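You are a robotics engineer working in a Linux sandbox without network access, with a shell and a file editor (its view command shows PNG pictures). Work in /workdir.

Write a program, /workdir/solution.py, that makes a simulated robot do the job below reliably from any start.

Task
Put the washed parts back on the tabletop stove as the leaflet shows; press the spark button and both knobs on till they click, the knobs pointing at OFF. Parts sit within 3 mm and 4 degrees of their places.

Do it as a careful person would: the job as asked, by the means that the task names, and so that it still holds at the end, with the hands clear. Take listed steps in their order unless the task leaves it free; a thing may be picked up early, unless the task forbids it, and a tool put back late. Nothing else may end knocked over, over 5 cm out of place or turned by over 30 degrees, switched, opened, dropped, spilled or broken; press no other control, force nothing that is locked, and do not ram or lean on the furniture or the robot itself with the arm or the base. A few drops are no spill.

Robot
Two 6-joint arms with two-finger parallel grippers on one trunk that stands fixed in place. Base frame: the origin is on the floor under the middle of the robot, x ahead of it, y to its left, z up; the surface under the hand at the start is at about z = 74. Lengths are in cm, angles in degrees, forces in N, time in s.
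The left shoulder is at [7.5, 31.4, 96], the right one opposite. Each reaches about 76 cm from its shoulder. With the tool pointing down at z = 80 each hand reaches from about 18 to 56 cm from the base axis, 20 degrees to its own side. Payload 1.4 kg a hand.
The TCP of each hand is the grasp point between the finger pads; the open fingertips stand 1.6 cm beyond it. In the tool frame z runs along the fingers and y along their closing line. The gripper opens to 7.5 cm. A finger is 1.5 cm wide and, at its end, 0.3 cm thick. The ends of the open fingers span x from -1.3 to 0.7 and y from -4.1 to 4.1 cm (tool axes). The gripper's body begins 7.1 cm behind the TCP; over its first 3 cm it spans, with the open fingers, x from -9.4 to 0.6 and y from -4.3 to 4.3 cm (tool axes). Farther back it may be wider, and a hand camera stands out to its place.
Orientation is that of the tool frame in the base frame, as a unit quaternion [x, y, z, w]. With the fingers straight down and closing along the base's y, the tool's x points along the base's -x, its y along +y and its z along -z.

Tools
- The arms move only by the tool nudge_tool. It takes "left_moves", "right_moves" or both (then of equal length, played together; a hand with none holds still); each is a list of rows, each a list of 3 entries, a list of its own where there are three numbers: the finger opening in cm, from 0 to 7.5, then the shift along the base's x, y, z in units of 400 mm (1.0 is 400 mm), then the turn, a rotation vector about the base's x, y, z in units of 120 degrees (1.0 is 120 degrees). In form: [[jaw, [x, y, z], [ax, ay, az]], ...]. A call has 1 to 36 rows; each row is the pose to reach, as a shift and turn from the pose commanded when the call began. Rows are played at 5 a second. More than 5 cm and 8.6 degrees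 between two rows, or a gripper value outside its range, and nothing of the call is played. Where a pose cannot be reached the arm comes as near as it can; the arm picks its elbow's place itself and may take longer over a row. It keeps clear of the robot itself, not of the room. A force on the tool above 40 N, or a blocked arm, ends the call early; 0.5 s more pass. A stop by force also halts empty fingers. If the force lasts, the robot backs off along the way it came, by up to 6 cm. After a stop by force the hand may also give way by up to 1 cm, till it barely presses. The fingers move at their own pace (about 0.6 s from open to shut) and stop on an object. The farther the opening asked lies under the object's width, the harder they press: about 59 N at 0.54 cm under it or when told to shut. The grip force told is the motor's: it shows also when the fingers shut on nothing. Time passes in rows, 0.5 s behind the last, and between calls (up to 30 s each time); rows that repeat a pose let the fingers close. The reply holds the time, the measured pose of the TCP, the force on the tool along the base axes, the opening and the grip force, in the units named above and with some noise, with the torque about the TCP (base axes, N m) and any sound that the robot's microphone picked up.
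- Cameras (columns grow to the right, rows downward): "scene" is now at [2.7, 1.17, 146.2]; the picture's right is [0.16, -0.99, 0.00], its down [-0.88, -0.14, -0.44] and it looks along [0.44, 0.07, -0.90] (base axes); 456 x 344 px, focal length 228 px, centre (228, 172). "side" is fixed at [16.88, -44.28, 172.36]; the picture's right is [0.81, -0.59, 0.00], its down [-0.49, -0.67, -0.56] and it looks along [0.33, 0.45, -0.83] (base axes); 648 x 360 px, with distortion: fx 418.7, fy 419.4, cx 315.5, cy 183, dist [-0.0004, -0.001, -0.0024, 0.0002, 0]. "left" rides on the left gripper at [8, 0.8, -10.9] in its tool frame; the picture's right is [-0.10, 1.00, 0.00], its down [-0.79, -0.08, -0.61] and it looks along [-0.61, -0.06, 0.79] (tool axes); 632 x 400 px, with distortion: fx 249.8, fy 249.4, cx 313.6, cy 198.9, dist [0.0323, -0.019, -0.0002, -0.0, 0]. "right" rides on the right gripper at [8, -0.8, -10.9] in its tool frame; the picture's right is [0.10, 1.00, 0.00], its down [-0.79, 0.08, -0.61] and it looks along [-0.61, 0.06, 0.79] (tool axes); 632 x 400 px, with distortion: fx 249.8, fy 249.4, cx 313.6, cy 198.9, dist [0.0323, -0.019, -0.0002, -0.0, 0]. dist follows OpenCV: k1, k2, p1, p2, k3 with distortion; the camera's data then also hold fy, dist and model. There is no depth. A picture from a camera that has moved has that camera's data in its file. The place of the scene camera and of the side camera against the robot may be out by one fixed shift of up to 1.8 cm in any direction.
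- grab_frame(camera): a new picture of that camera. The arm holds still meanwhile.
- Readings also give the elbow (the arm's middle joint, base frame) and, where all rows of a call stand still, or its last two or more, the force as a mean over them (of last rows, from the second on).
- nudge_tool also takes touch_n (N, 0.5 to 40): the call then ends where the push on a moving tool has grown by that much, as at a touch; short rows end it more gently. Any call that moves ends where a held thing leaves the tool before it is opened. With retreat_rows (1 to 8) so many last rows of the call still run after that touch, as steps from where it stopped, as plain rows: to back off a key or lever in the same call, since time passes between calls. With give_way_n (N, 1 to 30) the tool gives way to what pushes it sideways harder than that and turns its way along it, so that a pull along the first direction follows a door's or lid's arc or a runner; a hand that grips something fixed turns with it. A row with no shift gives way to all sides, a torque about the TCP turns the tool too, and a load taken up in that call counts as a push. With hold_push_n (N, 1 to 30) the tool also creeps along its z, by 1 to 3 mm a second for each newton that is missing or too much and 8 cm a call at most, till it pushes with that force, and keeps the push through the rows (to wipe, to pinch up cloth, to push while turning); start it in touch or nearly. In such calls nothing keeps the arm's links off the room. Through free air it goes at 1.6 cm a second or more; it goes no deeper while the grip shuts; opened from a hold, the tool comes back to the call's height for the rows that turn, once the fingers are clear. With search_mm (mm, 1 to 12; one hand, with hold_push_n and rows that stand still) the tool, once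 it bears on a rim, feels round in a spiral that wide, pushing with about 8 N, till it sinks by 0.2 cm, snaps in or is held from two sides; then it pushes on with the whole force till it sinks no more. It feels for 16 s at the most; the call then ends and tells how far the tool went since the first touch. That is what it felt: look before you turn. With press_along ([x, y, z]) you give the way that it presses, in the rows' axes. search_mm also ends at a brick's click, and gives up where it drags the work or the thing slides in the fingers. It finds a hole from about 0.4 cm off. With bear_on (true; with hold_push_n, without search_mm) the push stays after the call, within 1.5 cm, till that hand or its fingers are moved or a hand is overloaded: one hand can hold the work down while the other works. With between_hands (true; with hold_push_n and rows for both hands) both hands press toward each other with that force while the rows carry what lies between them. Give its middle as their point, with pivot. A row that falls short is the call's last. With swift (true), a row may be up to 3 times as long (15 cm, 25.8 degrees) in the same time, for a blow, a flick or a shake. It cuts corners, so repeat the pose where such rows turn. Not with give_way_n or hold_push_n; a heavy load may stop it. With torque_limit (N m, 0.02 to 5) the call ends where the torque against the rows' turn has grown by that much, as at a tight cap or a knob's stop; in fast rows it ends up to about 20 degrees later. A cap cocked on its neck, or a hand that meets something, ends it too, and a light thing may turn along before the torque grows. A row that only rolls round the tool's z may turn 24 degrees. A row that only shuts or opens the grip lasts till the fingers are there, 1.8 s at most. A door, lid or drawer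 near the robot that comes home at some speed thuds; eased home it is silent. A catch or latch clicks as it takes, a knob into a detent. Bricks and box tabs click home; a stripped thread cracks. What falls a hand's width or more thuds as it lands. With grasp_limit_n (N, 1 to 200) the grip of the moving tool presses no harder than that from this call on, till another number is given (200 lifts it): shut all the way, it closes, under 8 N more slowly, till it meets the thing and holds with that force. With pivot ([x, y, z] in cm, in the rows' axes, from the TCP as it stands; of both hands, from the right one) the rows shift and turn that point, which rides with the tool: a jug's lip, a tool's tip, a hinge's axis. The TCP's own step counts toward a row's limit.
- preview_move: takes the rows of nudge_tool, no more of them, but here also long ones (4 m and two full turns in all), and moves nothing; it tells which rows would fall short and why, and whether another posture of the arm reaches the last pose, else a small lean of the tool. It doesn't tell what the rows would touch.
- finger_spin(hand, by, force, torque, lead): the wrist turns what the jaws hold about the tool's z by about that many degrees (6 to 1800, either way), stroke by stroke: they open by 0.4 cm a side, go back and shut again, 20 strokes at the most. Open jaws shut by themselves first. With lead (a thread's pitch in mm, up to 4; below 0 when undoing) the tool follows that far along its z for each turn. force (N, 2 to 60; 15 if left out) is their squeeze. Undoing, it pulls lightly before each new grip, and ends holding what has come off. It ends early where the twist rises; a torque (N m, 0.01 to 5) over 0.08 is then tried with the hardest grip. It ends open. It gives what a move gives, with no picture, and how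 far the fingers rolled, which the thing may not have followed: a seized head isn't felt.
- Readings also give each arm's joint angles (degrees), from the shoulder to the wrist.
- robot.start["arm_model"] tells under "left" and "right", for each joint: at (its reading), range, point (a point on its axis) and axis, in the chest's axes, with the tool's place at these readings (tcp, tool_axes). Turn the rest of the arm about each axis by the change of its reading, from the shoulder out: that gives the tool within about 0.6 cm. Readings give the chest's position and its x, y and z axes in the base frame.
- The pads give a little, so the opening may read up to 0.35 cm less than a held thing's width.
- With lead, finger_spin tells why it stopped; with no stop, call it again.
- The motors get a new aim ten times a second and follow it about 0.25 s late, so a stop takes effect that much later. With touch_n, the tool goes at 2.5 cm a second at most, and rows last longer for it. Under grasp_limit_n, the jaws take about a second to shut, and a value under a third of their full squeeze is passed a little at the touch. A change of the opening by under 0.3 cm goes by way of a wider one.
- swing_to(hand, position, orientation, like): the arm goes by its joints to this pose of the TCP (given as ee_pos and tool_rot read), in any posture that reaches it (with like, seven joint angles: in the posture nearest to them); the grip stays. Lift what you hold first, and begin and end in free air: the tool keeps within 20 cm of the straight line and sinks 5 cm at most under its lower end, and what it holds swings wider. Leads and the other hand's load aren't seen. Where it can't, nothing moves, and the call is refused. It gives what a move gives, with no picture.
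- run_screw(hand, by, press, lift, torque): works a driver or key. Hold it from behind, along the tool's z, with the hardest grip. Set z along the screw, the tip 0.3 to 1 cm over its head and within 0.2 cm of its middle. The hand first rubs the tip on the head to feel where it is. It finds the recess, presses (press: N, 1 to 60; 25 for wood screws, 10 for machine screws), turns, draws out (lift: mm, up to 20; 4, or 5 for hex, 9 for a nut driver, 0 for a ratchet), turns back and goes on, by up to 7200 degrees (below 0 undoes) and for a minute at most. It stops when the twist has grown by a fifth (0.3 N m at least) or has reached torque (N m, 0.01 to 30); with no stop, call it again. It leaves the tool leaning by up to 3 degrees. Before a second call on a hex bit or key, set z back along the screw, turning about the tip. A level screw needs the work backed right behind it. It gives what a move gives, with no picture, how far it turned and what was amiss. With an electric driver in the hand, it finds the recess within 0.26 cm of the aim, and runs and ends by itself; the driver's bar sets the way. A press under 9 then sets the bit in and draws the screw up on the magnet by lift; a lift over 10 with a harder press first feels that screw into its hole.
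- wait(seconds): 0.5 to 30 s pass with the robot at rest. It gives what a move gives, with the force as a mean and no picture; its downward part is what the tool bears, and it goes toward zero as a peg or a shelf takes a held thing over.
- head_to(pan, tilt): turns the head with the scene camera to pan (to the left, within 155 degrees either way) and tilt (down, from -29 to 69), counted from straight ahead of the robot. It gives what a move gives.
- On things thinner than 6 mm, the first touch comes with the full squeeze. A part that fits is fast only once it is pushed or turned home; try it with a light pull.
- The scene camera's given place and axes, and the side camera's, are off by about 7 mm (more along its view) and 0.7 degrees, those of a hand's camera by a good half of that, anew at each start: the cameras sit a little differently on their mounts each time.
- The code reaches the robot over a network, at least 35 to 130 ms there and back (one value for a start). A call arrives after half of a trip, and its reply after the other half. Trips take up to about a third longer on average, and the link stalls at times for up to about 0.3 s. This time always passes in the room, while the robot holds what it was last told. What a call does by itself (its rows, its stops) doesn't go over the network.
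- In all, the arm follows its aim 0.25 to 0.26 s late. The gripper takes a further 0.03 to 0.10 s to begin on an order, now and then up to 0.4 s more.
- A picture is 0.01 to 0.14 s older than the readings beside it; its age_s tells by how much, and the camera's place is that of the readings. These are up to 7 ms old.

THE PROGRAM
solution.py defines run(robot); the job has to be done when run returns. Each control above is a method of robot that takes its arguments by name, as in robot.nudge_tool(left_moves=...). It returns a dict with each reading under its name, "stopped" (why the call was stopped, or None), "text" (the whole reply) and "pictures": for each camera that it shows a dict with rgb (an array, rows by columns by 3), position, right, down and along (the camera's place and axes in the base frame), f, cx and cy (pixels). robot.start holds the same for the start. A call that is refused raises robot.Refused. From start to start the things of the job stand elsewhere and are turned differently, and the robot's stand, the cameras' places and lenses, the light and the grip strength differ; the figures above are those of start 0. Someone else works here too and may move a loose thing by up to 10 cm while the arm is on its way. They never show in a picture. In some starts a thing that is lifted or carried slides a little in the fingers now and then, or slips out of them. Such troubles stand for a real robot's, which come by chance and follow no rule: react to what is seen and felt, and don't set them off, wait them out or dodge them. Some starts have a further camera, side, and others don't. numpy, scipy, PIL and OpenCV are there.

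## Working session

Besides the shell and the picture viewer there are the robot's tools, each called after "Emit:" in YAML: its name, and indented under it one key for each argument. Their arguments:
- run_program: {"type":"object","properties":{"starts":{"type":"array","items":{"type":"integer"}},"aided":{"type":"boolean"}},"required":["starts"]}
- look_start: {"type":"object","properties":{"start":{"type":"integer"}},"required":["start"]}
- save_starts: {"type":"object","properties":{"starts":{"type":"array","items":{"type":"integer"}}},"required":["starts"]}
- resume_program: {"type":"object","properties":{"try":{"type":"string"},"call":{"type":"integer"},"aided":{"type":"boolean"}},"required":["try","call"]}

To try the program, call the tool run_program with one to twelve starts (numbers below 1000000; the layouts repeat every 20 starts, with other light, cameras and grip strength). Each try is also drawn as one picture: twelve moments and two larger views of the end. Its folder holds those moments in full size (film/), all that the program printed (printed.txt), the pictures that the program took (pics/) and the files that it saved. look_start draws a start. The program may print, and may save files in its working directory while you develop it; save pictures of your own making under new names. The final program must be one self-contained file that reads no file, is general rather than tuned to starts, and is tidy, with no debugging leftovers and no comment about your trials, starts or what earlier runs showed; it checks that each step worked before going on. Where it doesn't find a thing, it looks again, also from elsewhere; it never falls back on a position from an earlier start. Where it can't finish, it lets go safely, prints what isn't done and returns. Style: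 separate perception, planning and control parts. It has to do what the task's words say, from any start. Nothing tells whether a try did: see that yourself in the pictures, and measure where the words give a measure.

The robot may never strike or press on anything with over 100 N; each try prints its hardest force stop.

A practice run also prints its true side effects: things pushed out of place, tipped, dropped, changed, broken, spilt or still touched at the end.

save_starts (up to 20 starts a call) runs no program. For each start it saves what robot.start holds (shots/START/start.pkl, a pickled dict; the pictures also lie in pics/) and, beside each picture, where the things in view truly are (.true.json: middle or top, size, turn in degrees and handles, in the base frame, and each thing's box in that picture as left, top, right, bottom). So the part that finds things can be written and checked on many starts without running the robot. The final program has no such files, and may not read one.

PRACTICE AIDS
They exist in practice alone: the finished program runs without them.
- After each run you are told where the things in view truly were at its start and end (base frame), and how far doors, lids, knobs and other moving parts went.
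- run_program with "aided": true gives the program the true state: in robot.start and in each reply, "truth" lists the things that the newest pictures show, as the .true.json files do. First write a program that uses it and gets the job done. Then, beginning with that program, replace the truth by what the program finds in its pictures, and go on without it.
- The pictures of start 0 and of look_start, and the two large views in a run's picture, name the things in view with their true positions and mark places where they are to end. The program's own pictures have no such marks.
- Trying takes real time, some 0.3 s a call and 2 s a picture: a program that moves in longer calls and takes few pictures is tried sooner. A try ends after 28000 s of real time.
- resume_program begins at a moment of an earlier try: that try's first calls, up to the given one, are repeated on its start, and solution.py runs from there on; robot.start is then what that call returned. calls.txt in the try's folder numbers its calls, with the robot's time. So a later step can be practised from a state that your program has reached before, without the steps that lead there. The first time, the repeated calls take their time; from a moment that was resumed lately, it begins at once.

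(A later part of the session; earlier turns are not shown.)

```bash
cd /workdir; cat src/d_arm.py src/e_vision.py
```

```text
# ======================================================================================
# Model of an arm: its kinematics, and how far the hand truly is from its readings
# ======================================================================================

HANDS = ('left', 'right')
SHOULDER = {'left': np.array([6.0, 30.0, 96.0]), 'right': np.array([6.0, -30.0, 96.0])}
UPPER_ARM, FOREARM, FOREARM_BEND = 26.4, np.hypot(6.0, 24.5), np.arctan2(6.0, 24.5)
WRIST = np.array([-4.4, 0.0, -16.63])    # in the tool's frame
JOINT_RANGE = np.array([[-148, 148], [-88, 118], [2, 163], [-88, 88], [2, 178], [-118, 118]])
BASE_FRONT, BASE_TOP, CHEST_FRONT = 16.0, 86.5, 11.3    # the arm keeps its hand out of these
HAND_CORNERS = np.array(box((-8.4, 0.7), (-6.4, 6.4), (-7.2,)) + box((0.7,), (-6.4, 6.4), (-5.3,))
                        + box((0.6,), (-4.0, 4.0), (1.6,)) + box((8.9,), (-2.4, 2.4), (-10.2,))
                        + box((10.2,), (-2.4, 2.4), (-12.0,)))


class Posture:
    """The joints that put the tool at a pose, or at each pose of an array."""

    def __init__(self, hand, T):
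        x, z = T[..., :3, 0], T[..., :3, 2]
        wrist = T[..., :3, :3] @ WRIST + T[..., :3, 3]
        away = wrist - SHOULDER[hand]
        out = unit(away * [1, 1, 0])
        across = np.cross(UP, out)
        link = unit(z - dot(z, across)[..., None] * across)
        bend_axis = np.cross(across, link) * -1
        shoulder, knuckle = SHOULDER[hand] + 2.0 * out, wrist - 7.4 * link
        far, high = dot(knuckle - shoulder, out), (knuckle - shoulder)[..., 2]
        span = np.hypot(far, high)
        fold = np.arccos(np.clip((span ** 2 - UPPER_ARM ** 2 - FOREARM ** 2) / (2 * UPPER_ARM * FOREARM), -1, 1))
        lift = np.arctan2(far, high) - np.arctan2(FOREARM * np.sin(fold), UPPER_ARM + FOREARM * np.cos(fold))
        pitch = np.arctan2(dot(link, out), link[..., 2]) % (2 * np.pi)
        elbow = shoulder + UPPER_ARM * (np.sin(lift)[..., None] * out + np.cos(lift)[..., None] * UP)
        self.T, self.out = T, out
        self.joints = np.degrees(np.stack([
            np.arctan2(out[..., 1], out[..., 0]), lift, fold + FOREARM_BEND,
            pitch - lift - fold - FOREARM_BEND, np.arccos(-dot(z, across)),
            np.arctan2(dot(x, np.cross(bend_axis, z)), -dot(x, bend_axis))], -1))
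        self.slack = UPPER_ARM + FOREARM - span
        self.hinges = [(SHOULDER[hand], UP), (shoulder, across), (elbow, across), (knuckle, across),
                       (wrist, bend_axis), (wrist, z)]

    @cached_property
    def leeway(self):
        """Degrees to the nearest end of a joint's range; 1 cm to the robot's body counts as 3."""
        x, _, z = np.moveaxis(self.T[..., :3, :3] @ HAND_CORNERS.T + self.T[..., :3, 3:], -2, 0)
        to_body = np.minimum(np.maximum(x - BASE_FRONT, z - BASE_TOP), x - CHEST_FRONT).min(-1)
        to_ends = np.minimum(self.joints - JOINT_RANGE[:, 0], JOINT_RANGE[:, 1] - self.joints).min(-1)
        return np.minimum(to_ends, 3 * to_body)

    def possible(self, leeway, slack):
        return (self.leeway > leeway) & (self.slack > slack)


class ArmError:
    """A Kalman filter on what parts the true pose of a hand from its reading.

    Its state holds, six numbers each: the joints' zero errors, the place of the arm, the place
    of the tool on the wrist, the joints' play, their sag, and a rest that fades as the hand moves.
    """

    REST = spread(0.12, 0.06)

    def __init__(self, hand):
        self.hand = hand
        self.state = np.r_[np.zeros(6), 0, -0.01, 0, 0, 0, 0, 0, 0.003, 0, 0.04, 0, -0.2,
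                           -0.085, -0.025, 0, 0, -0.05, -0.01, 0, 0, 0, 0.06, 0.05, 0.07, np.zeros(6)]
        self.covariance = np.diag(np.r_[
            1.0, 1.0, 1.0, 3.0, 3.0, 3.0, spread((0.3, 0.2, 1.2), (1.4, 1.4, 0.4)), spread(0.15, 0.07),
            [0.03] * 6, 0, 0.005, 0.005, 0.04, 0.04, 0.04, self.REST] ** 2)
        self.play = np.zeros(6)
        self.reading = None

    def follow(self, reading):
        """Take note of the hand's newest reading."""
        if self.reading is not None:
            before, now = (Posture(self.hand, T).joints for T in (self.reading, reading))
            self.play = np.clip(self.play + (now - before) / 0.15, -1, 1)
            step = displacement(reading, self.reading)
            self.unsettle(np.linalg.norm(step[3:]) / 25 + np.linalg.norm(step[:3]))
        self.reading = reading

    def unsettle(self, amount):
        keep = np.r_[np.ones(30), np.full(6, np.exp(-amount))]
        self.state = self.state * keep
        self.covariance = self.covariance * np.outer(keep, keep)
        self.covariance[30:, 30:] += np.diag((1 - keep[30:] ** 2) * self.REST ** 2)

    def allow_for_flex(self):
        """The arm bears on something and may be bent by it."""
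        self.covariance[30:, 30:] += np.diag(spread(0.8, 0.35) ** 2)

    def design(self, T):
        """How each number of the state displaces a hand that reads T."""
        tcp, hinges = T[..., :3, 3], Posture(self.hand, T).hinges
        weight_at = 0.6 * hinges[-1][0] + 0.4 * tcp
        joints, moments = np.zeros(T.shape[:-2] + (6, 6)), np.zeros(T.shape[:-2] + (1, 6))
        for i, (point, axis) in enumerate(hinges):
            joints[..., :3, i], joints[..., 3:, i] = np.radians(axis), np.radians(np.cross(axis, tcp - point))
            moments[..., 0, i] = dot(np.cross(UP, weight_at - point), axis)
        rest, tool = np.eye(6) + 0 * joints, 0 * joints
        base = rest.copy()
        base[..., 3:, :3] = np.cross((tcp - [40, 5, 80])[..., None, :], np.eye(3))
        tool[..., :3, :3] = tool[..., 3:, 3:] = T[..., :3, :3]
        return np.concatenate([joints, base, tool, joints * self.play, joints * moments, rest], -1)

    def true_pose(self):
        return displaced(self.reading, self.design(self.reading) @ self.state)

    def uncertainty(self):
        design = self.design(self.reading)
        return design @ self.covariance @ design.T

    def reading_for(self, T):
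        reading = T
        for _ in range(3):
            reading = displaced(T, -self.design(reading) @ self.state)
        return reading

    def learn(self, found, information):
        """Take in a fit of the true pose that had true_pose() and uncertainty() as its prior."""
        design, before = self.design(self.reading), self.uncertainty()
        gain = self.covariance @ design.T @ np.linalg.inv(before)
        after = np.linalg.inv(np.linalg.inv(before) + information)
        self.state = self.state + gain @ (displacement(found, self.reading) - design @ self.state)
        self.covariance = self.covariance - gain @ (before - after) @ gain.T


# ======================================================================================
# Perception: pictures, and fitting shapes to their edges
# ======================================================================================

class View:
    """A picture with its lens, the camera's best known pose and what hides things in it."""

    def __init__(self, picture):
        self.picture, self.rgb = picture, picture['rgb']
        self.height, self.width = self.rgb.shape[:2]
        self.focal = np.array([picture['f'], picture.get('fy', picture['f'])])
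        self.centre = np.array([picture['cx'], picture['cy']])
        self.distortion = np.array(picture.get('dist', np.zeros(5)), float)
        axes = np.c_[picture['right'], picture['down'], picture['along']]
        self.stated = pose(Rotation.from_matrix(axes).as_matrix(), picture['position'])
        self.camera = self.stated
        self.screens = []    # (shape, pose in the camera's frame): the gripper

    @cached_property
    def light(self):
        """The picture in linear light, in which blur leaves an edge in its place."""
        return (255 * np.linspace(0, 1, 256) ** 2.2).astype(np.float32)[self.rgb]

    def greenness(self):
        """The same view in grey, light where green outweighs red."""
        red, green, _ = cv2.split(cv2.GaussianBlur(self.rgb.astype(np.float32), (0, 0), 0.6))
        grey = np.clip(120 + 500 * (green - red) / (green + red + 40), 90, 160).astype(np.uint8)
        view = View({**self.picture, 'rgb': np.dstack([grey] * 3)})
        view.camera, view.screens = self.camera, self.screens
        return view

    def pixels(self, points):
        """Pixels of points given in the camera's frame."""
        xy = points[..., :2] / np.maximum(points[..., 2:], 0.5)
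        k1, k2, p1, p2, _ = self.distortion
        x, y = xy[..., 0], xy[..., 1]
        r2 = np.minimum(x * x + y * y, 2.6)
        gain = 1 + r2 * (k1 + k2 * r2)
        bent = np.stack([x * gain + 2 * p1 * x * y + p2 * (r2 + 2 * x * x),
                         y * gain + 2 * p2 * x * y + p1 * (r2 + 2 * y * y)], -1)
        return bent * self.focal + self.centre

    def project(self, points):
        return self.pixels(carry(inverse(self.camera), points))

    def inside(self, pixels, border=3):
        return ((pixels > border) & (pixels < [self.width - 1 - border, self.height - 1 - border])).all(-1)

    def sample(self, pixels):
        maps = pixels.astype(np.float32).reshape(len(pixels), -1, 2)
        values = cv2.remap(self.light, maps, None, cv2.INTER_CUBIC, borderMode=cv2.BORDER_REPLICATE)
        return np.maximum(values, 0).reshape(pixels.shape[:-1] + (3,))

    def open_to(self, points, others=()):
        """Which points (camera frame) are in the picture and hidden by nothing."""
        free = self.inside(self.pixels(points)) & (points[:, 2] > 1)
        for shape, T in [*self.screens, *others]:
            if free.any():
                back = inverse(T)
                free[free] = ~shape.blocks(carry(back, points[free]), back[:3, 3])
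        return free

    def colour(self, points, others=()):
        """The median colour at these points (base frame); not a number if most of them are hidden."""
        to_camera = inverse(self.camera)
        points = carry(to_camera, points)
        free = self.open_to(points, [(shape, to_camera @ T) for shape, T in others])
        if free.mean() < 0.4:
            return np.full(3, np.nan)
        return np.median((self.sample(self.pixels(points[free])) / 255) ** (1 / 2.2), axis=0) + 0.03

    def edges_of(self, shape, T, others=()):
        """Visible edges of a shape at pose T in the camera's frame."""
        edges = shape.facing(inverse(T)[:3, 3])
        return edges.only(self.open_to(carry(T, edges.points), others))

    def trace(self, edges, T):
        """Pixels of edge points, outward normals there, and pixels of edge for each point."""
        points = carry(T, edges.points)
        pixels = self.pixels(points)
        along = (self.pixels(points + 0.01 * edges.tangent @ T[:3, :3].T) - pixels) / 0.01
        out = self.pixels(points + 0.01 * edges.outward @ T[:3, :3].T) - pixels
        normal = unit(along)[:, ::-1] * [1, -1]
        normal *= np.where((normal * out).sum(1) < 0, -1, 1)[:, None]
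        return pixels, normal, np.linalg.norm(along, axis=1) * edges.length

    def contrast(self, pixels, normal, tone, offsets):
        """Edge strength at evenly spaced offsets along the normals: absolute and relative."""
        step = offsets[1] - offsets[0]
        half = max(1, round(0.7 / step))
        wide = np.r_[offsets[0] + step * np.arange(-half, 0), offsets,
                     offsets[-1] + step * np.arange(1, half + 1)]
        line = pixels[:, None] + wide[:, None] * normal[:, None]
        aside = 1.2 * (normal[:, ::-1] * [1, -1])[:, None]
        colour = (self.sample(line) + self.sample(line + aside) + self.sample(line - aside)) / 3
        change = (colour[:, 2 * half:] - colour[:, :-2 * half]) / (2 * half * step)
        grey = change.mean(2)
        hue = change - grey[..., None]
        strength = np.sqrt(np.where(grey * tone[:, None] > 0, 0.25 * grey, grey) ** 2 + 2 * dot(hue, hue))
        return strength, strength / (2.2 * (colour[:, half:-half].mean(2) + 3.5))

    def match(self, pixels, normal, tone, reach):
        """Offset of the picture's edge from each point along its normal, and its clarity.

        A slope that goes on for 3 pixels on both sides is the border of a shadow and doesn't count.
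        """
        step = 0.5 if reach < 5 else 1.0
        far, wide = round(3 / step), np.arange(-reach - 3, reach + 3 + step / 2, step)
        strength, relative = self.contrast(pixels, normal, tone, wide)
        offsets = wide[far:-far]
        far_before, before, here, after, far_after = (strength[:, far + i:len(wide) - far + i]
                                                      for i in (-far, -1, 0, 1, far))
        sharpness = np.clip((0.7 - np.minimum(far_before, far_after) / (here + 1e-6)) / 0.3, 0, 1)
        clarity = np.where((here >= before) & (here > after), sharpness * clearness(relative[:, far:-far]), 0)
        merit = clarity * here ** 0.3 * np.exp(-0.7 * (offsets / reach) ** 2)
        at = np.arange(len(pixels)), merit.argmax(1)
        bend = np.minimum(before[at] - 2 * here[at] + after[at], -1e-6)
        fine = np.clip(0.5 * (before[at] - after[at]) / bend, -0.5, 0.5)
        return offsets[at[1]] + step * fine, clarity[at]

    @cached_property
    def edge_map(self):
        """For each pixel: its edge as a doubled angle, scaled by clearness, and the grey slope."""
        smooth = cv2.GaussianBlur(self.rgb.astype(np.float32), (0, 0), 1.2)
        gx, gy = (cv2.Sobel(smooth, -1, *order) / 8 for order in ((1, 0), (0, 1)))
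        grey_x, grey_y = gx.mean(2), gy.mean(2)
        gx, gy = (np.dstack([grey, 1.4 * (g - grey[..., None])]) for g, grey in ((gx, grey_x), (gy, grey_y)))
        doubled = np.dstack([dot(gx, gx) - dot(gy, gy), 2 * dot(gx, gy)])
        relative = np.linalg.norm(doubled, axis=2) ** 0.5 / (smooth.mean(2) + 30)
        return np.dstack([unit(doubled) * clearness(1.3 * relative)[..., None], grey_x, grey_y]).astype(np.float32)

    def agreement(self, pixels, normal, tone):
        """From 0 to 1: how well the picture bears out edges at these pixels (trials x points)."""
        found = cv2.remap(self.edge_map, pixels.astype(np.float32), None, cv2.INTER_NEAREST)
        nx, ny = normal.T.astype(np.float32)
        aligned = np.maximum(found[..., 0] * (nx * nx - ny * ny) + found[..., 1] * (2 * nx * ny), 0)
        return np.where((found[..., 2] * nx + found[..., 3] * ny) * tone > 0, 0.2 * aligned, aligned)

    def find_mark(self, T, mark, others=()):
        """The middle of a printed mark (x, y, half sizes) on the plane z = 0 of frame T."""
        x, y, half_x, half_y = mark
        xs, ys = np.meshgrid(x + np.linspace(-half_x, half_x, 24), y + np.linspace(-half_y, half_y, 56),
                             indexing='ij')
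        grid = carry(T, np.stack([xs, ys, np.zeros_like(xs)], -1))
        if not self.open_to(grid[[0, 12, -1]][:, [0, 14, 28, 42, -1]].reshape(-1, 3), others).all():
            return None
        patch = self.sample(self.pixels(grid))[..., 1]
        paper = np.linspace(patch[:2].mean(0), patch[-2:].mean(0), 24)
        ink = np.clip(1 - patch / (paper + 1), 0, 1)
        if ink.max() < 0.22 or ink[:, [0, -1]].max() > 0.35 * ink.max():
            return None
        ink = np.clip(ink - 0.1 * ink.max(), 0, None)
        return self.pixels((grid * ink[..., None]).sum((0, 1)) / ink.sum())


def clearness(relative):
    """From 0 for grain to 1 for a plain edge."""
    return relative ** 2 / (relative ** 2 + 0.03 ** 2)


@dataclass
class Fit:
    pose: np.ndarray          # of the shape, in the base frame
    covariance: np.ndarray    # of that pose, as for displaced()
    information: np.ndarray   # what the picture alone tells about it
    support: float            # share of the visible edges that the picture bears out
    seen: float               # pixels of visible edge


def fit_pose(view, bodies, guess, sigma, reaches=(6, 4, 2.5, 2, 2), others=(), start=None):
    """Fit rigidly joined bodies [(shape, pose in the joint frame)] to the picture.

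    `guess` is the expected pose of the joint frame, `sigma` its spread (or covariance), and
    `others` are further (shape, pose) in the base frame that may stand in the way.
    """
    prior = np.linalg.inv(sigma) if np.ndim(sigma) == 2 else np.diag(np.asarray(sigma) ** -2.0)
    to_camera = inverse(view.camera)
    screens = [(shape, to_camera @ T) for shape, T in others]
    T = guess if start is None else start
    information, support, seen = np.zeros((6, 6)), 0.0, 0.0
    for reach in reaches:
        rows = measure_edges(view, bodies, to_camera @ T, screens, reach)
        if rows is None:
            return Fit(T, np.linalg.inv(prior), np.zeros((6, 6)), 0.0, 0.0)
        points, normal, target, weight, clarity = rows
        for _ in range(3):
            world = carry(T, points)
            pixels = view.project(world)
            miss = ((target - pixels) * normal).sum(1)
            slope = np.stack([((view.project(world + 0.01 * axis) - pixels) * normal).sum(1) / 0.01
                              for axis in np.eye(3)], 1)
            J = np.c_[np.cross(world - T[:3, 3], slope), slope]
            inlier = 1 / (1 + (miss / max(0.6, 0.35 * reach)) ** 2) ** 2
            w = weight * clarity * inlier / 0.5 ** 2
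            information = J.T @ (J * w[:, None])
            T = displaced(T, np.linalg.solve(information + prior,
                                             J.T @ (w * miss) - prior @ displacement(T, guess)))
        seen = 8 * weight.sum()
        support = (weight * clarity / (1 + (miss / 1.2) ** 4)).sum() / weight.sum()
    return Fit(T, np.linalg.inv(information + prior), information, float(support), float(seen))


def measure_edges(view, bodies, T, screens, reach):
    """Where the picture shows the bodies' edges and marks; T and screens in the camera's frame."""
    placed = [(shape, T @ local) for shape, local in bodies]
    rows = []
    for i, (shape, local) in enumerate(bodies):
        others = placed[:i] + placed[i + 1:] + screens
        edges = view.edges_of(shape, placed[i][1], others)
        if len(edges.points):
            pixels, normal, extent = view.trace(edges, placed[i][1])
            offset, clarity = view.match(pixels, normal, edges.tone, reach)
            rows.append((carry(local, edges.points), normal, pixels + offset[:, None] * normal,
                         edges.weight * np.minimum(extent / 8, 1), clarity))
        for mark in shape.marks if reach < 5 else ():
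            found = view.find_mark(placed[i][1], mark, others)
            if found is not None:
                rows.append((carry(local, [[*mark[:2], 0]] * 2), np.eye(2), np.array([found] * 2),
                             np.full(2, 3.0), np.ones(2)))
    return [np.concatenate(column) for column in zip(*rows)] if rows else None


def outline_of(view, bodies, T, others, count):
    """Some visible edge points of bodies at T: in their joint frame, with normals and tones."""
    to_camera = inverse(view.camera)
    placed = [(shape, to_camera @ T @ local) for shape, local in bodies]
    screens = [(shape, to_camera @ where) for shape, where in others]
    rows = []
    for i, (shape, local) in enumerate(bodies):
        edges = view.edges_of(shape, placed[i][1], placed[:i] + placed[i + 1:] + screens)
        _, normal, extent = view.trace(edges, placed[i][1])
        rows.append((carry(local, edges.points), normal, edges.tone, edges.weight * extent))
    points, normal, tone, weight = (np.concatenate(column) for column in zip(*rows))
    if weight.sum() < 12:
        return None
    chosen = np.searchsorted(np.cumsum(weight), (np.arange(count) + 0.5) / count * weight.sum())
    return points[chosen], normal[chosen], tone[chosen]


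def search_pose(view, bodies, guess, sigma, others=(), tries=3):
    """Like fit_pose(), for a guess that may be out by many pixels."""
    covariance = sigma if np.ndim(sigma) == 2 else np.diag(np.asarray(sigma) ** 2)
    outline = outline_of(view, bodies, guess, others, 120)
    if outline is None:
        return fit_pose(view, bodies, guess, covariance, others=others)
    points, normal, tone = outline
    random = np.random.default_rng(0)
    root, to_camera = np.linalg.cholesky(covariance), inverse(view.camera)

    def rate(draws):
        steps = draws @ root.T
        turns = to_camera[:3, :3] @ Rotation.from_rotvec(steps[:, :3]).as_matrix() @ guess[:3, :3]
        seen = points @ turns.transpose(0, 2, 1) + carry(to_camera, guess[:3, 3] + steps[:, 3:])[:, None]
        pixels = view.pixels(seen.astype(np.float32))
        return view.agreement(pixels, normal, tone).mean(1) - 0.004 * dot(draws, draws), pixels

    draws = 1.3 * random.normal(size=(3000, 6))
    for width in (0.4, 0.15):
        best = draws[np.argsort(-rate(draws)[0])[:30]]
        draws = np.vstack([best, np.repeat(best, 40, 0) + width * random.normal(size=(1200, 6))])
    merit, pixels = rate(draws)
    fits = []
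    while len(fits) < tries and merit.max() > 0 and not any(fit.support > 0.85 for fit in fits):
        i = merit.argmax()
        merit[np.linalg.norm(pixels - pixels[i], axis=2).mean(1) < 3] = 0
        fits.append(fit_pose(view, bodies, guess, covariance, (6, 4, 2.5, 2, 2), others,
                             displaced(guess, root @ draws[i])))
    fits.append(fit_pose(view, bodies, guess, covariance, others=others))
    return max(fits, key=lambda fit: fit.support * min(fit.seen / 30, 1))
```

```bash
cd /workdir; cat src/f1_scene.py src/f2_search.py src/h_control.py
```

```text
# ======================================================================================
# Perception: where the things and the hands are
# ======================================================================================

class Mishap(Exception):
    """A step did not go as planned."""


class Slip(Mishap):
    """The held part has left the fingers."""


class Doubt(Mishap):
    """A part may not be what it was taken for."""

    def __init__(self, part, message):
        super().__init__(message)
        self.part = part


class NotFound(Mishap):
    """A part has been looked for all over, in vain."""


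class StoveLost(Mishap):
    """A picture does not show the stove where it should."""


@dataclass(eq=False)
class Part:
    kind: Kind
    pose: np.ndarray
    covariance: np.ndarray
    merit: float = 1.0     # of the sighting that told what it is
    checked: bool = False  # by a second look
    place: Place = None    # once it is seen to sit there


class Scene:
    """The things on the table, as far as they have been seen."""

    def __init__(self):
        self.stove, self.leaflets, self.boards, self.parts = None, [], [], []
        self.approached = None    # the place to which a part is on its way

    def landmarks(self, but=None):
        return [(STOVE, self.stove)] + [(p.kind.shape, p.pose) for p in self.parts if p.place and p is not but]

    def things(self, *but):
        return [(STOVE, self.stove)] + [(p.kind.shape, p.pose) for p in self.parts if p not in but]

    def fixtures(self):
        return [(STOVE, self.stove)] + [(LEAFLET, T) for T in self.leaflets] + [(BOARD, T) for T in self.boards]

    def obstacles(self, *but):
        return self.fixtures() + self.things(*but)[1:]

    def goal(self, place):
        return self.stove @ place.local

    def entry(self, place):
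        """Where a part must go in: a support follows its pan, which has some play."""
        goal = self.goal(place)
        for part in self.parts if place.kind is SUPPORT else ():
            if part.place and part.kind is PAN and gap_between(part.pose, goal) < 1:
                return shifted(goal, level(part.pose - goal))
        return goal

    def open_places(self):
        return [place for place in PLACES if not any(p.place is place for p in self.parts)]

    def covered(self, place):
        """Whether a later part sits over this place."""
        return any(gap_between(later.local, place.local) < 1 and later not in self.open_places()
                   for later in PLACES[PLACES.index(place) + 1:])

    def move_stove(self, motion):
        self.stove = motion @ self.stove
        for part in self.parts:
            if part.place:
                part.pose = motion @ part.pose

    def loose(self, kind):
        return [p for p in self.parts if p.kind is kind and not p.place]

    def missing(self):
        return [kind for kind in KINDS
                if sum(p.kind is kind for p in self.parts) < sum(place.kind is kind for place in PLACES)]

    def admit(self, new):
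        """Take in a sighted part, unless better sightings leave no room for it."""
        def clash(part):
            small, large = sorted([part.kind.radius, new.kind.radius])
            may_bear_it = wanted and part.place and part.kind is not new.kind
            return gap_between(part.pose, new.pose) < large < 2.7 * small and not may_bear_it

        wanted = new.kind in self.missing()
        rivals = [p for p in self.parts if clash(p)]
        if not wanted and not any(p.kind is new.kind for p in rivals):
            rivals.append(min(self.parts, key=lambda p: (p.kind is not new.kind, bool(p.place), p.merit)))
        if all(p.merit < new.merit and not p.place for p in rivals):
            self.parts = [p for p in self.parts if p not in rivals] + [new]

    def resting(self, kind, point):
        """The pose and its covariance of a part that stands on what lies under this point."""
        def outside(T, half):
            return (np.abs(carry(inverse(T), point)[:2]) - half).max()

        off_board = min([outside(T, BOARD_HALF) for T in self.boards], default=0.0)
        if outside(self.stove, STOVE_HALF) < 0:
            height, lean, rise = STOVE_TOP, 8.0, 0.6
        elif -0.7 < off_board < kind.radius + 0.7:
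            height, lean, rise = (TABLE + BOARD_TOP) / 2, min(20 / kind.radius, 9.0), 0.3
        else:
            height, lean, rise = BOARD_TOP if off_board < 0 else TABLE, 0.7, 0.2
        return upright(*point[:2], height), kind.doubt(lean, (0.4, 0.4, rise))

    def track(self, part, view, doubt, upset, fresh):
        """Update a part from a picture; False if it isn't there.

        `doubt` is added to the part's covariance, or the greater `upset` if that fits the picture far better.
        A part that was seen just before (`fresh`) is less readily taken to be upset or gone.
        """
        bodies, others = [(part.kind.shape, pose())], self.things(part)
        lead, least = (0.3, 0.45) if fresh else (0.12, 0.53)
        fit = search_pose(view, bodies, part.pose, part.covariance + doubt, others)
        if fit.support + lead < 0.97:
            wide = search_pose(view, bodies, part.pose, part.covariance + upset, others)
            fit = wide if wide.support > fit.support + lead else fit
        if fit.support < least or fit.seen < 20:
            return False
        spin = 0 if part.kind.period else yaw_of(inverse(part.pose) @ fit.pose)
        part.pose, part.covariance = fit.pose @ upright(0, 0, 0, -spin), fit.covariance
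        return True


class Hand:
    """What is known of one hand: where it is, how its camera sits and what it holds."""

    SLIDE = (4, 11, 4), (0.7, 0.25, 0.7)    # turn and shift of a part that slides, in the tool's axes

    def __init__(self, name, reply, picture):
        self.name, self.error = name, ArmError(name)
        self.note(reply)
        self.lens = View(picture)
        self.stated_mount = inverse(self.error.reading) @ self.lens.stated
        self.mount, self.mount_doubt = self.stated_mount, np.diag(spread(0.4, 0.4) ** 2)
        self.aim, self.jaw = self.error.reading, FULL_OPENING    # where the last order would bring it on average
        self.part, self.hold = None, None    # the part in its fingers, and its pose in the tool's frame
        self.sees_stove = False              # in its newest picture
        self.balked = []                     # poses at which it has lately failed

    @property
    def tool(self):
        return self.error.true_pose()

    def note(self, reply):
        rotation = Rotation.from_quat(reply[f'{self.name}_tool_rot']).as_matrix()
        self.error.follow(pose(rotation, reply[f'{self.name}_ee_pos']))
        self.width = reply[f'{self.name}_grip_width']

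    def calibrate(self, picture):
        """Find how the camera sits from where it shows the empty fingers."""
        view = View(picture)
        view.camera = self.mount
        fit = search_pose(view, [(finger_outline(self.name, self.width), pose())], pose(), self.mount_doubt)
        if fit.support > 0.6:
            self.mount = inverse(fit.pose) @ self.mount
            self.mount_doubt = fit.covariance + np.diag(spread(0.05, 0.02) ** 2)
        return fit.support > 0.6

    def view(self, picture):
        view = View(picture)
        self.error.follow(view.stated @ inverse(self.stated_mount))
        view.camera = self.tool @ self.mount
        view.screens = [(gripper_shape(self.name, self.width), inverse(self.mount))]
        return view

    def window(self, points):
        """Which points (camera frame) are well inside the picture and clear of the open gripper."""
        rays = grid(np.arange(-80, 81), np.arange(-80, 81), [50.0])
        free = self.lens.inside(self.lens.pixels(rays))
        free &= ~gripper_shape(self.name, FULL_OPENING).blocks(carry(self.mount, rays), self.mount[:3, 3])
        free = cv2.erode(free.reshape(161, 161).astype(np.uint8), np.ones((7, 7)))
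        cells = np.clip(50 * points[..., :2] / np.maximum(points[..., 2:], 1e-3) + 80.5, 0, 160).astype(int)
        return free[cells[..., 0], cells[..., 1]]

    def locate(self, view, scene):
        """Correct the hand's pose by what the picture shows of the stove; False if it doesn't show it."""
        tool, held = self.tool, [(self.part.kind.shape, self.tool @ self.hold)] if self.part else []
        frame = pose(position=tool[:3, 3])
        bodies = [(shape, inverse(frame) @ T) for shape, T in scene.landmarks(self.part)]
        fit = search_pose(view, bodies, frame, self.error.uncertainty(), held)
        plain = fit.seen > 1200
        if plain and fit.support < 0.6:
            self.error.allow_for_flex()
            fit = search_pose(view, bodies, frame, self.error.uncertainty(), held)
        if fit.support < (0.57 if plain else 0.73) or fit.seen < 100:
            return False
        self.error.learn(frame @ inverse(fit.pose) @ tool, fit.information)
        view.camera = self.tool @ self.mount
        return True

    def looseness(self, hold, turn_deg, shift_cm):
        """The covariance of a held part's pose if it turns and slides this much between the pads."""
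        axes = self.tool[:3, :3]
        effect = np.kron(np.eye(2), axes)
        effect[3:, :3] = np.cross(axes.T, axes @ hold[:3, 3]).T
        return effect @ np.diag(spread(turn_deg, shift_cm) ** 2) @ effect.T

    def measure_hold(self, view, scene, turn_deg, shift_cm, fresh):
        """Update the held part's pose from a picture; False if it isn't seen in the fingers."""
        part, carried = self.part, self.tool @ self.hold
        axes = np.kron(np.eye(2), carried[:3, :3] @ part.pose[:3, :3].T)
        part.pose, part.covariance = carried, axes @ part.covariance @ axes.T
        doubt, upset = self.looseness(self.hold, turn_deg, shift_cm), self.looseness(self.hold, *self.SLIDE)
        found = scene.track(part, view, doubt, upset, fresh) or self.find_swung(view, scene)
        self.hold = inverse(self.tool) @ part.pose
        return found

    def find_swung(self, view, scene):
        """Look for the held part where it hangs if it has swung far round between the pads."""
        part, pads = self.part, pose(position=(0, 0, 0.8))
        holds = [pads @ pose(turn(1, swing)) @ inverse(pads) @ self.hold for swing in (-55, -28, 28, 55)]
        fits = [search_pose(view, [(part.kind.shape, pose())], self.tool @ hold, self.looseness(hold, *self.SLIDE),
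                            scene.things(part)) for hold in holds]
        for fit in sorted(fits, key=lambda fit: -fit.support):
            if fit.support > 0.7 and fit.seen > 60:
                part.pose, part.covariance = fit.pose, fit.covariance
                return True
        return False


# ======================================================================================
# Perception: finding things whose place is not known
# ======================================================================================

def scan(view, shape, T, offsets, others=(), count=48):
    """How well the picture bears out the shape at T when it is shifted by each of the offsets."""
    outline = outline_of(view, [(shape, pose())], T, others, count)
    if outline is None:
        return np.zeros(len(offsets))
    points, normal, tone = outline
    to_camera = inverse(view.camera)
    seen = carry(to_camera @ T, points) + (offsets @ to_camera[:3, :3].T)[:, None]
    return view.agreement(view.pixels(seen.astype(np.float32)), normal, tone).mean(1)


def find_large(view, shape, guess, half, sigma, others=()):
    """Fit a large thing that stands within `half` (x, y) of the guess, turned by up to 24 degrees."""
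    offsets = grid(*(steps(-h, h, 1.0) for h in half), [0.0])
    trials = [pose(turn(2, yaw) @ guess[:3, :3], guess[:3, 3]) for yaw in range(-24, 25, 3)]
    scores = np.array([scan(view, shape, T, offsets, others, 100) for T in trials])
    i, j = np.unravel_index(scores.argmax(), scores.shape)
    return search_pose(view, [(shape, pose())], shifted(trials[i], offsets[j]), sigma, others)


def find_stove(view):
    """The stove's pose from the head's picture, whose camera is corrected to see it level."""
    fit = find_large(view, STOVE, upright(45, 5, STOVE_TOP), (22, 35), spread((0.7, 0.7, 2), 1.2))
    if fit.support < 0.6:
        return None
    stove = upright(*fit.pose[:2, 3], STOVE_TOP, yaw_of(fit.pose))
    view.camera = stove @ inverse(fit.pose) @ view.camera
    return stove


def find_boards(view, stove):
    """The draining boards on either side of the stove."""
    green, sigma = view.greenness(), spread((0.3, 0.3, 2), (1, 1, 0.2))
    fits = [find_large(green, BOARD, stove @ upright(0, side * 35, BOARD_TOP - STOVE_TOP), (10, 10), sigma,
                       [(STOVE, stove)]) for side in (1, -1)]
    return [upright(*fit.pose[:2, 3], BOARD_TOP, yaw_of(fit.pose)) for fit in fits if fit.support > 0.45]


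def find_leaflets(view, stove):
    """The leaflet, which leans back on its stand behind the stove."""
    guess = stove @ upright(27, 0, TABLE - STOVE_TOP) @ pose(turn(1, -58)) @ upright(15, 0, 0)
    fit = find_large(view, LEAFLET, guess, (10, 14), spread((0.5, 2, 2), (1, 1, 0.5)), [(STOVE, stove)])
    return [fit.pose] if fit.support > 0.6 else []


class Coverage:
    """Tiles on the table and on the stove's top, and how much each of them needs a look."""

    TILE = STOVE_HALF / [2, 3]

    def __init__(self, stove):
        local = grid(np.arange(-3, 7) + 0.5, np.arange(-10, 10) + 0.5) * self.TILE
        on_stove = (np.abs(local) < STOVE_HALF).all(1)
        self.tiles = carry(stove, np.c_[local, np.where(on_stove, 0, (TABLE + BOARD_TOP) / 2 - STOVE_TOP)])
        beside = (np.abs(local[:, 1]) > 10) & (np.abs(local[:, 1]) < 52) & (local[:, 0] < 27)
        self.need = np.where(beside & ~on_stove, 1.0, 0.2)
        self.cameras = []    # of the looks so far

    def expect(self, points, radius):
        """Something may have come to lie within the radius of one of these points."""
        distance = np.linalg.norm(self.tiles[:, None, :2] - np.reshape(points, (-1, 3))[:, :2], axis=2).min(1)
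        self.need = np.maximum(self.need, 0.1 + 2 / (1 + (distance / radius) ** 4))
        self.cameras = []

    def note(self, camera, quality):
        self.need *= 1 - 0.85 * quality
        self.cameras.append(camera)


def has_colour(view, kind, T, others):
    paint = kind.paint
    face = view.colour(carry(T, circle(*paint.face)), others)
    if not all(low <= ratio <= high for ratio, (low, high) in zip(face[1:] / face[:-1], paint.colour)):
        return False
    return not face.mean() > paint.shade * view.colour(carry(T, circle(kind.radius + 1.2, 0)), others).mean()


def has_spot(view, kind, T, others):
    paint = kind.paint
    if paint.contrast is None:
        return True
    spot, face = (view.colour(carry(T, points), others).mean() for points in ([paint.spot], circle(*paint.face)))
    return paint.contrast[0] < spot / face < paint.contrast[1]


def candidates(view, kind, tiles):
    """The points on these tiles where the picture suggests the outline of a part of this kind."""
    offsets = grid(*(steps(-side / 2, side / 2, 0.4) for side in Coverage.TILE), [0.0])
    scores = np.concatenate([scan(view, kind.foot or kind.shape, pose(position=tile), offsets) for tile in tiles])
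    points = (tiles[:, None] + offsets).reshape(-1, 3)
    for _ in range(15):
        best = scores.argmax()
        if scores[best] < 0.45:
            break
        yield points[best]
        scores[np.linalg.norm(points - points[best], axis=1) < kind.radius] = 0


def guesses(view, scene, kind, tiles):
    """Poses, with their covariances, at which a part of this kind may stand."""
    eye = view.camera[:3, 3]
    for point in candidates(view, kind, tiles):
        guess, covariance = scene.resting(kind, point)
        guess[:3, 3] = eye + (point - eye) * (guess[2, 3] - eye[2]) / (point[2] - eye[2])
        yield guess, covariance
    if scene.approached and scene.approached.kind is kind and kind in scene.missing():
        guess, covariance = raised(scene.goal(scene.approached), 0.4), kind.doubt(10, (1.0, 1.0, 0.5))
        yield search_pose(view, [(kind.shape, pose())], guess, covariance, scene.landmarks()).pose, covariance


def fit_parts(view, kind, guess, covariance, others):
    """The parts of this kind, however turned, that the picture may show near the guess."""
    if not has_colour(view, kind, guess, others):
        return
    if kind.period:
        offsets, covariance[2, 2] = grid(*[steps(-0.5, 0.5, 0.17)] * 2, [0.0]), np.radians(9) ** 2
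        trials = [guess @ upright(0, 0, 0, yaw) for yaw in np.arange(0, kind.period, 6 if kind.radius > 4 else 10)]
        guess = max(trials, key=lambda T: scan(view, kind.shape, T, offsets, count=100).max())
    elif not has_spot(view, kind, guess, others):
        return
    for yaw in range(0, kind.period or 1, 180):
        fit = search_pose(view, [(kind.shape, pose())], guess @ upright(0, 0, 0, yaw), covariance, others, tries=1)
        if fit.support > 0.64 and fit.seen > 25 and all(test(view, kind, fit.pose, others)
                                                        for test in (has_colour, has_spot)):
            edges = kind.shape.facing(carry(inverse(fit.pose), view.camera[:3, 3]))
            shown = view.open_to(carry(inverse(view.camera) @ fit.pose, edges.points),
                                 [(shape, inverse(view.camera) @ T) for shape, T in others]).mean()
            if shown > 0.55:
                yield Part(kind, fit.pose, fit.covariance, fit.support * shown * (fit.seen / kind.radius) ** 0.1)


def has_gone(view, part, others):
    """Whether the picture plainly shows the spot where a loose part was, but not the part."""
    to_camera = inverse(view.camera)
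    around = carry(to_camera @ part.pose, circle(part.kind.radius + 0.5, 0.5))
    if (np.linalg.norm(around, axis=1).max() > 40
            or not view.open_to(around, [(shape, to_camera @ T) for shape, T in others]).all()):
        return False
    offsets = grid(*[steps(-1.0, 1.0, 0.2)] * 2, [0.0])
    scores = scan(view, part.kind.foot or part.kind.shape, part.pose, offsets, others)
    return scores.max() < 0.4 or not has_colour(view, part.kind, shifted(part.pose, offsets[scores.argmax()]), others)


def find_parts(view, scene, kinds, tiles):
    """Add to the scene the parts of these kinds that the picture shows on the tiles."""
    others = scene.landmarks() + [(LEAFLET, T) for T in scene.leaflets]
    for kind in kinds:
        for guess, covariance in guesses(view, scene, kind, tiles):
            for part in fit_parts(view, kind, guess, covariance, others):
                scene.admit(part)


# ======================================================================================
# Control: moving the arms
# ======================================================================================

PARKED = {'left': pose(pointing(0), (25, 48, 99)), 'right': pose(pointing(0), (25, -48, 99))}


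class Driver:
    """Moves the hands to true poses and keeps what is known of them up to date."""

    ROWS = 20    # in one call

    def __init__(self, robot, scene):
        self.robot, self.scene = robot, scene
        self.hands = [Hand(name, robot.start, self.picture(name)) for name in HANDS]
        self.active = self.hands[0]
        self.trail = []     # where the tool has been since it last showed its load
        self.sounds = []

    def picture(self, camera):
        return self.robot.grab_frame(camera=camera)['pictures'][camera]

    def play(self, hand, readings, **guards):
        """Run through poses as the arm reads them; tells whether it came to their end."""
        readings = paced(hand, readings)
        for first in range(0, len(readings), self.ROWS):
            batch = readings[first:first + self.ROWS]
            moves = [displacement(T, hand.aim) for T in batch]
            rows = [[hand.jaw, (move[3:] / 40).tolist(), (np.degrees(move[:3]) / 120).tolist()] for move in moves]
            try:
                reply = self.robot.nudge_tool(**{f'{hand.name}_moves': rows}, **guards)
            except self.robot.Refused as refusal:
                raise Mishap(f'a move was refused: {refusal}') from None
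            for each in self.hands:
                each.note(reply)
            self.sounds.append(str(reply.get('heard')))
            led, lag = reply['stopped'] or 'hold_push_n' in guards, stride(batch[-1], hand.error.reading)
            hand.aim = between(batch[-1], hand.error.reading, [1.0 if led else 0.35 / max(lag, 1)])[0]
            reached = np.argmin([stride(T, hand.error.reading) for T in batch])
            self.trail = self.trail[-4:] + [T[:3, 3] for T in batch[:reached + 1]]
            if hand.part and (hand.width < 0.25 * hand.part.kind.width or 'left the tool' in str(reply['stopped'])):
                raise Slip(f'the {hand.part.kind.name} has slipped from the fingers')
            if reply['stopped'] or lag > 3:
                return False
        return True

    def glide(self, hand, end, pace=2.0, **guards):
        """Go straight to a pose, `pace` cm a row."""
        start, end = hand.aim, hand.error.reading_for(end)
        return self.play(hand, between(start, end, steps(0, 1, pace / (stride(start, end) + 1e-3))[1:]), **guards)

    def settle(self, hand, end, tolerance=0.12, **guards):
        """Go to a nearby pose, and go on correcting till the arm has truly come there."""
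        for _ in range(4):
            if stride(hand.tool, end) < tolerance or not self.glide(hand, end, **guards):
                break

    def travel(self, hand, end):
        """Go to a pose by a free way, with the other hand out of it."""
        if hand is not self.active:
            self.park(self.active)
            self.active = hand
        rows = []
        for leg in route(self.scene, hand, end):
            way = np.r_[0, np.cumsum([stride(a, b) for a, b in zip(leg, leg[1:])])]
            if way[-1] > 0.2:
                at = np.interp(steps(0, way[-1], 2.4)[1:], way, np.arange(len(leg)) * (1 - 1e-9))
                rows += rows[-1:] + [between(leg[int(i)], leg[int(i) + 1], [i % 1])[0] for i in at]
        if not self.play(hand, hand.error.reading_for(np.array(rows or [end]))) or stride(hand.tool, end) > 1.5:
            hand.balked.append(end)
            raise Mishap(f'the {hand.name} hand did not get through')

    def park(self, hand):
        if stride(hand.tool, PARKED[hand.name]) > 5:
            self.travel(hand, PARKED[hand.name])

    def set_jaws(self, hand, opening):
        hand.jaw = opening
        self.play(hand, [hand.aim] * 3)

    def press(self, hand, force, slide=(0, 0, 0), **search):
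        """Push straight down, and meanwhile slide sideways by so much."""
        readings = shifted(hand.aim, np.outer([0, 0, 0.33, 0.67, 1, 1, 1], slide))
        self.play(hand, readings, hold_push_n=force, press_along=[0, 0, -1], **search)

    def rise(self, hand, height):
        """Go up as far as the arm can, and a little inward if it is too straight for that."""
        lift, pull = grid(steps(height, 0, 0.5), steps(0, 2, 0.1)).T
        ends = shifted(hand.tool, np.outer(lift, UP) - np.outer(pull, Posture(hand.name, hand.tool).out))
        possible = Posture(hand.name, hand.error.reading_for(ends)).possible(0.5, 0.4)
        if possible.any():
            self.glide(hand, ends[possible][(lift - 3 * pull)[possible].argmax()], 1.3)

    def clicked(self):
        return any(word in sound for sound in self.sounds for word in ('snap', 'click'))

    def look(self, hand, calibrate=False):
        """A picture from the hand, which also corrects what is known of its pose."""
        picture = self.picture(hand.name)
        if calibrate:
            hand.calibrate(picture)
        view = hand.view(picture)
        hand.sees_stove = hand.locate(view, self.scene)
        return view

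    def overlook(self, pan, tilt):
        """A picture from the head."""
        self.robot.head_to(pan=pan, tilt=tilt)
        return View(self.picture('scene'))
```

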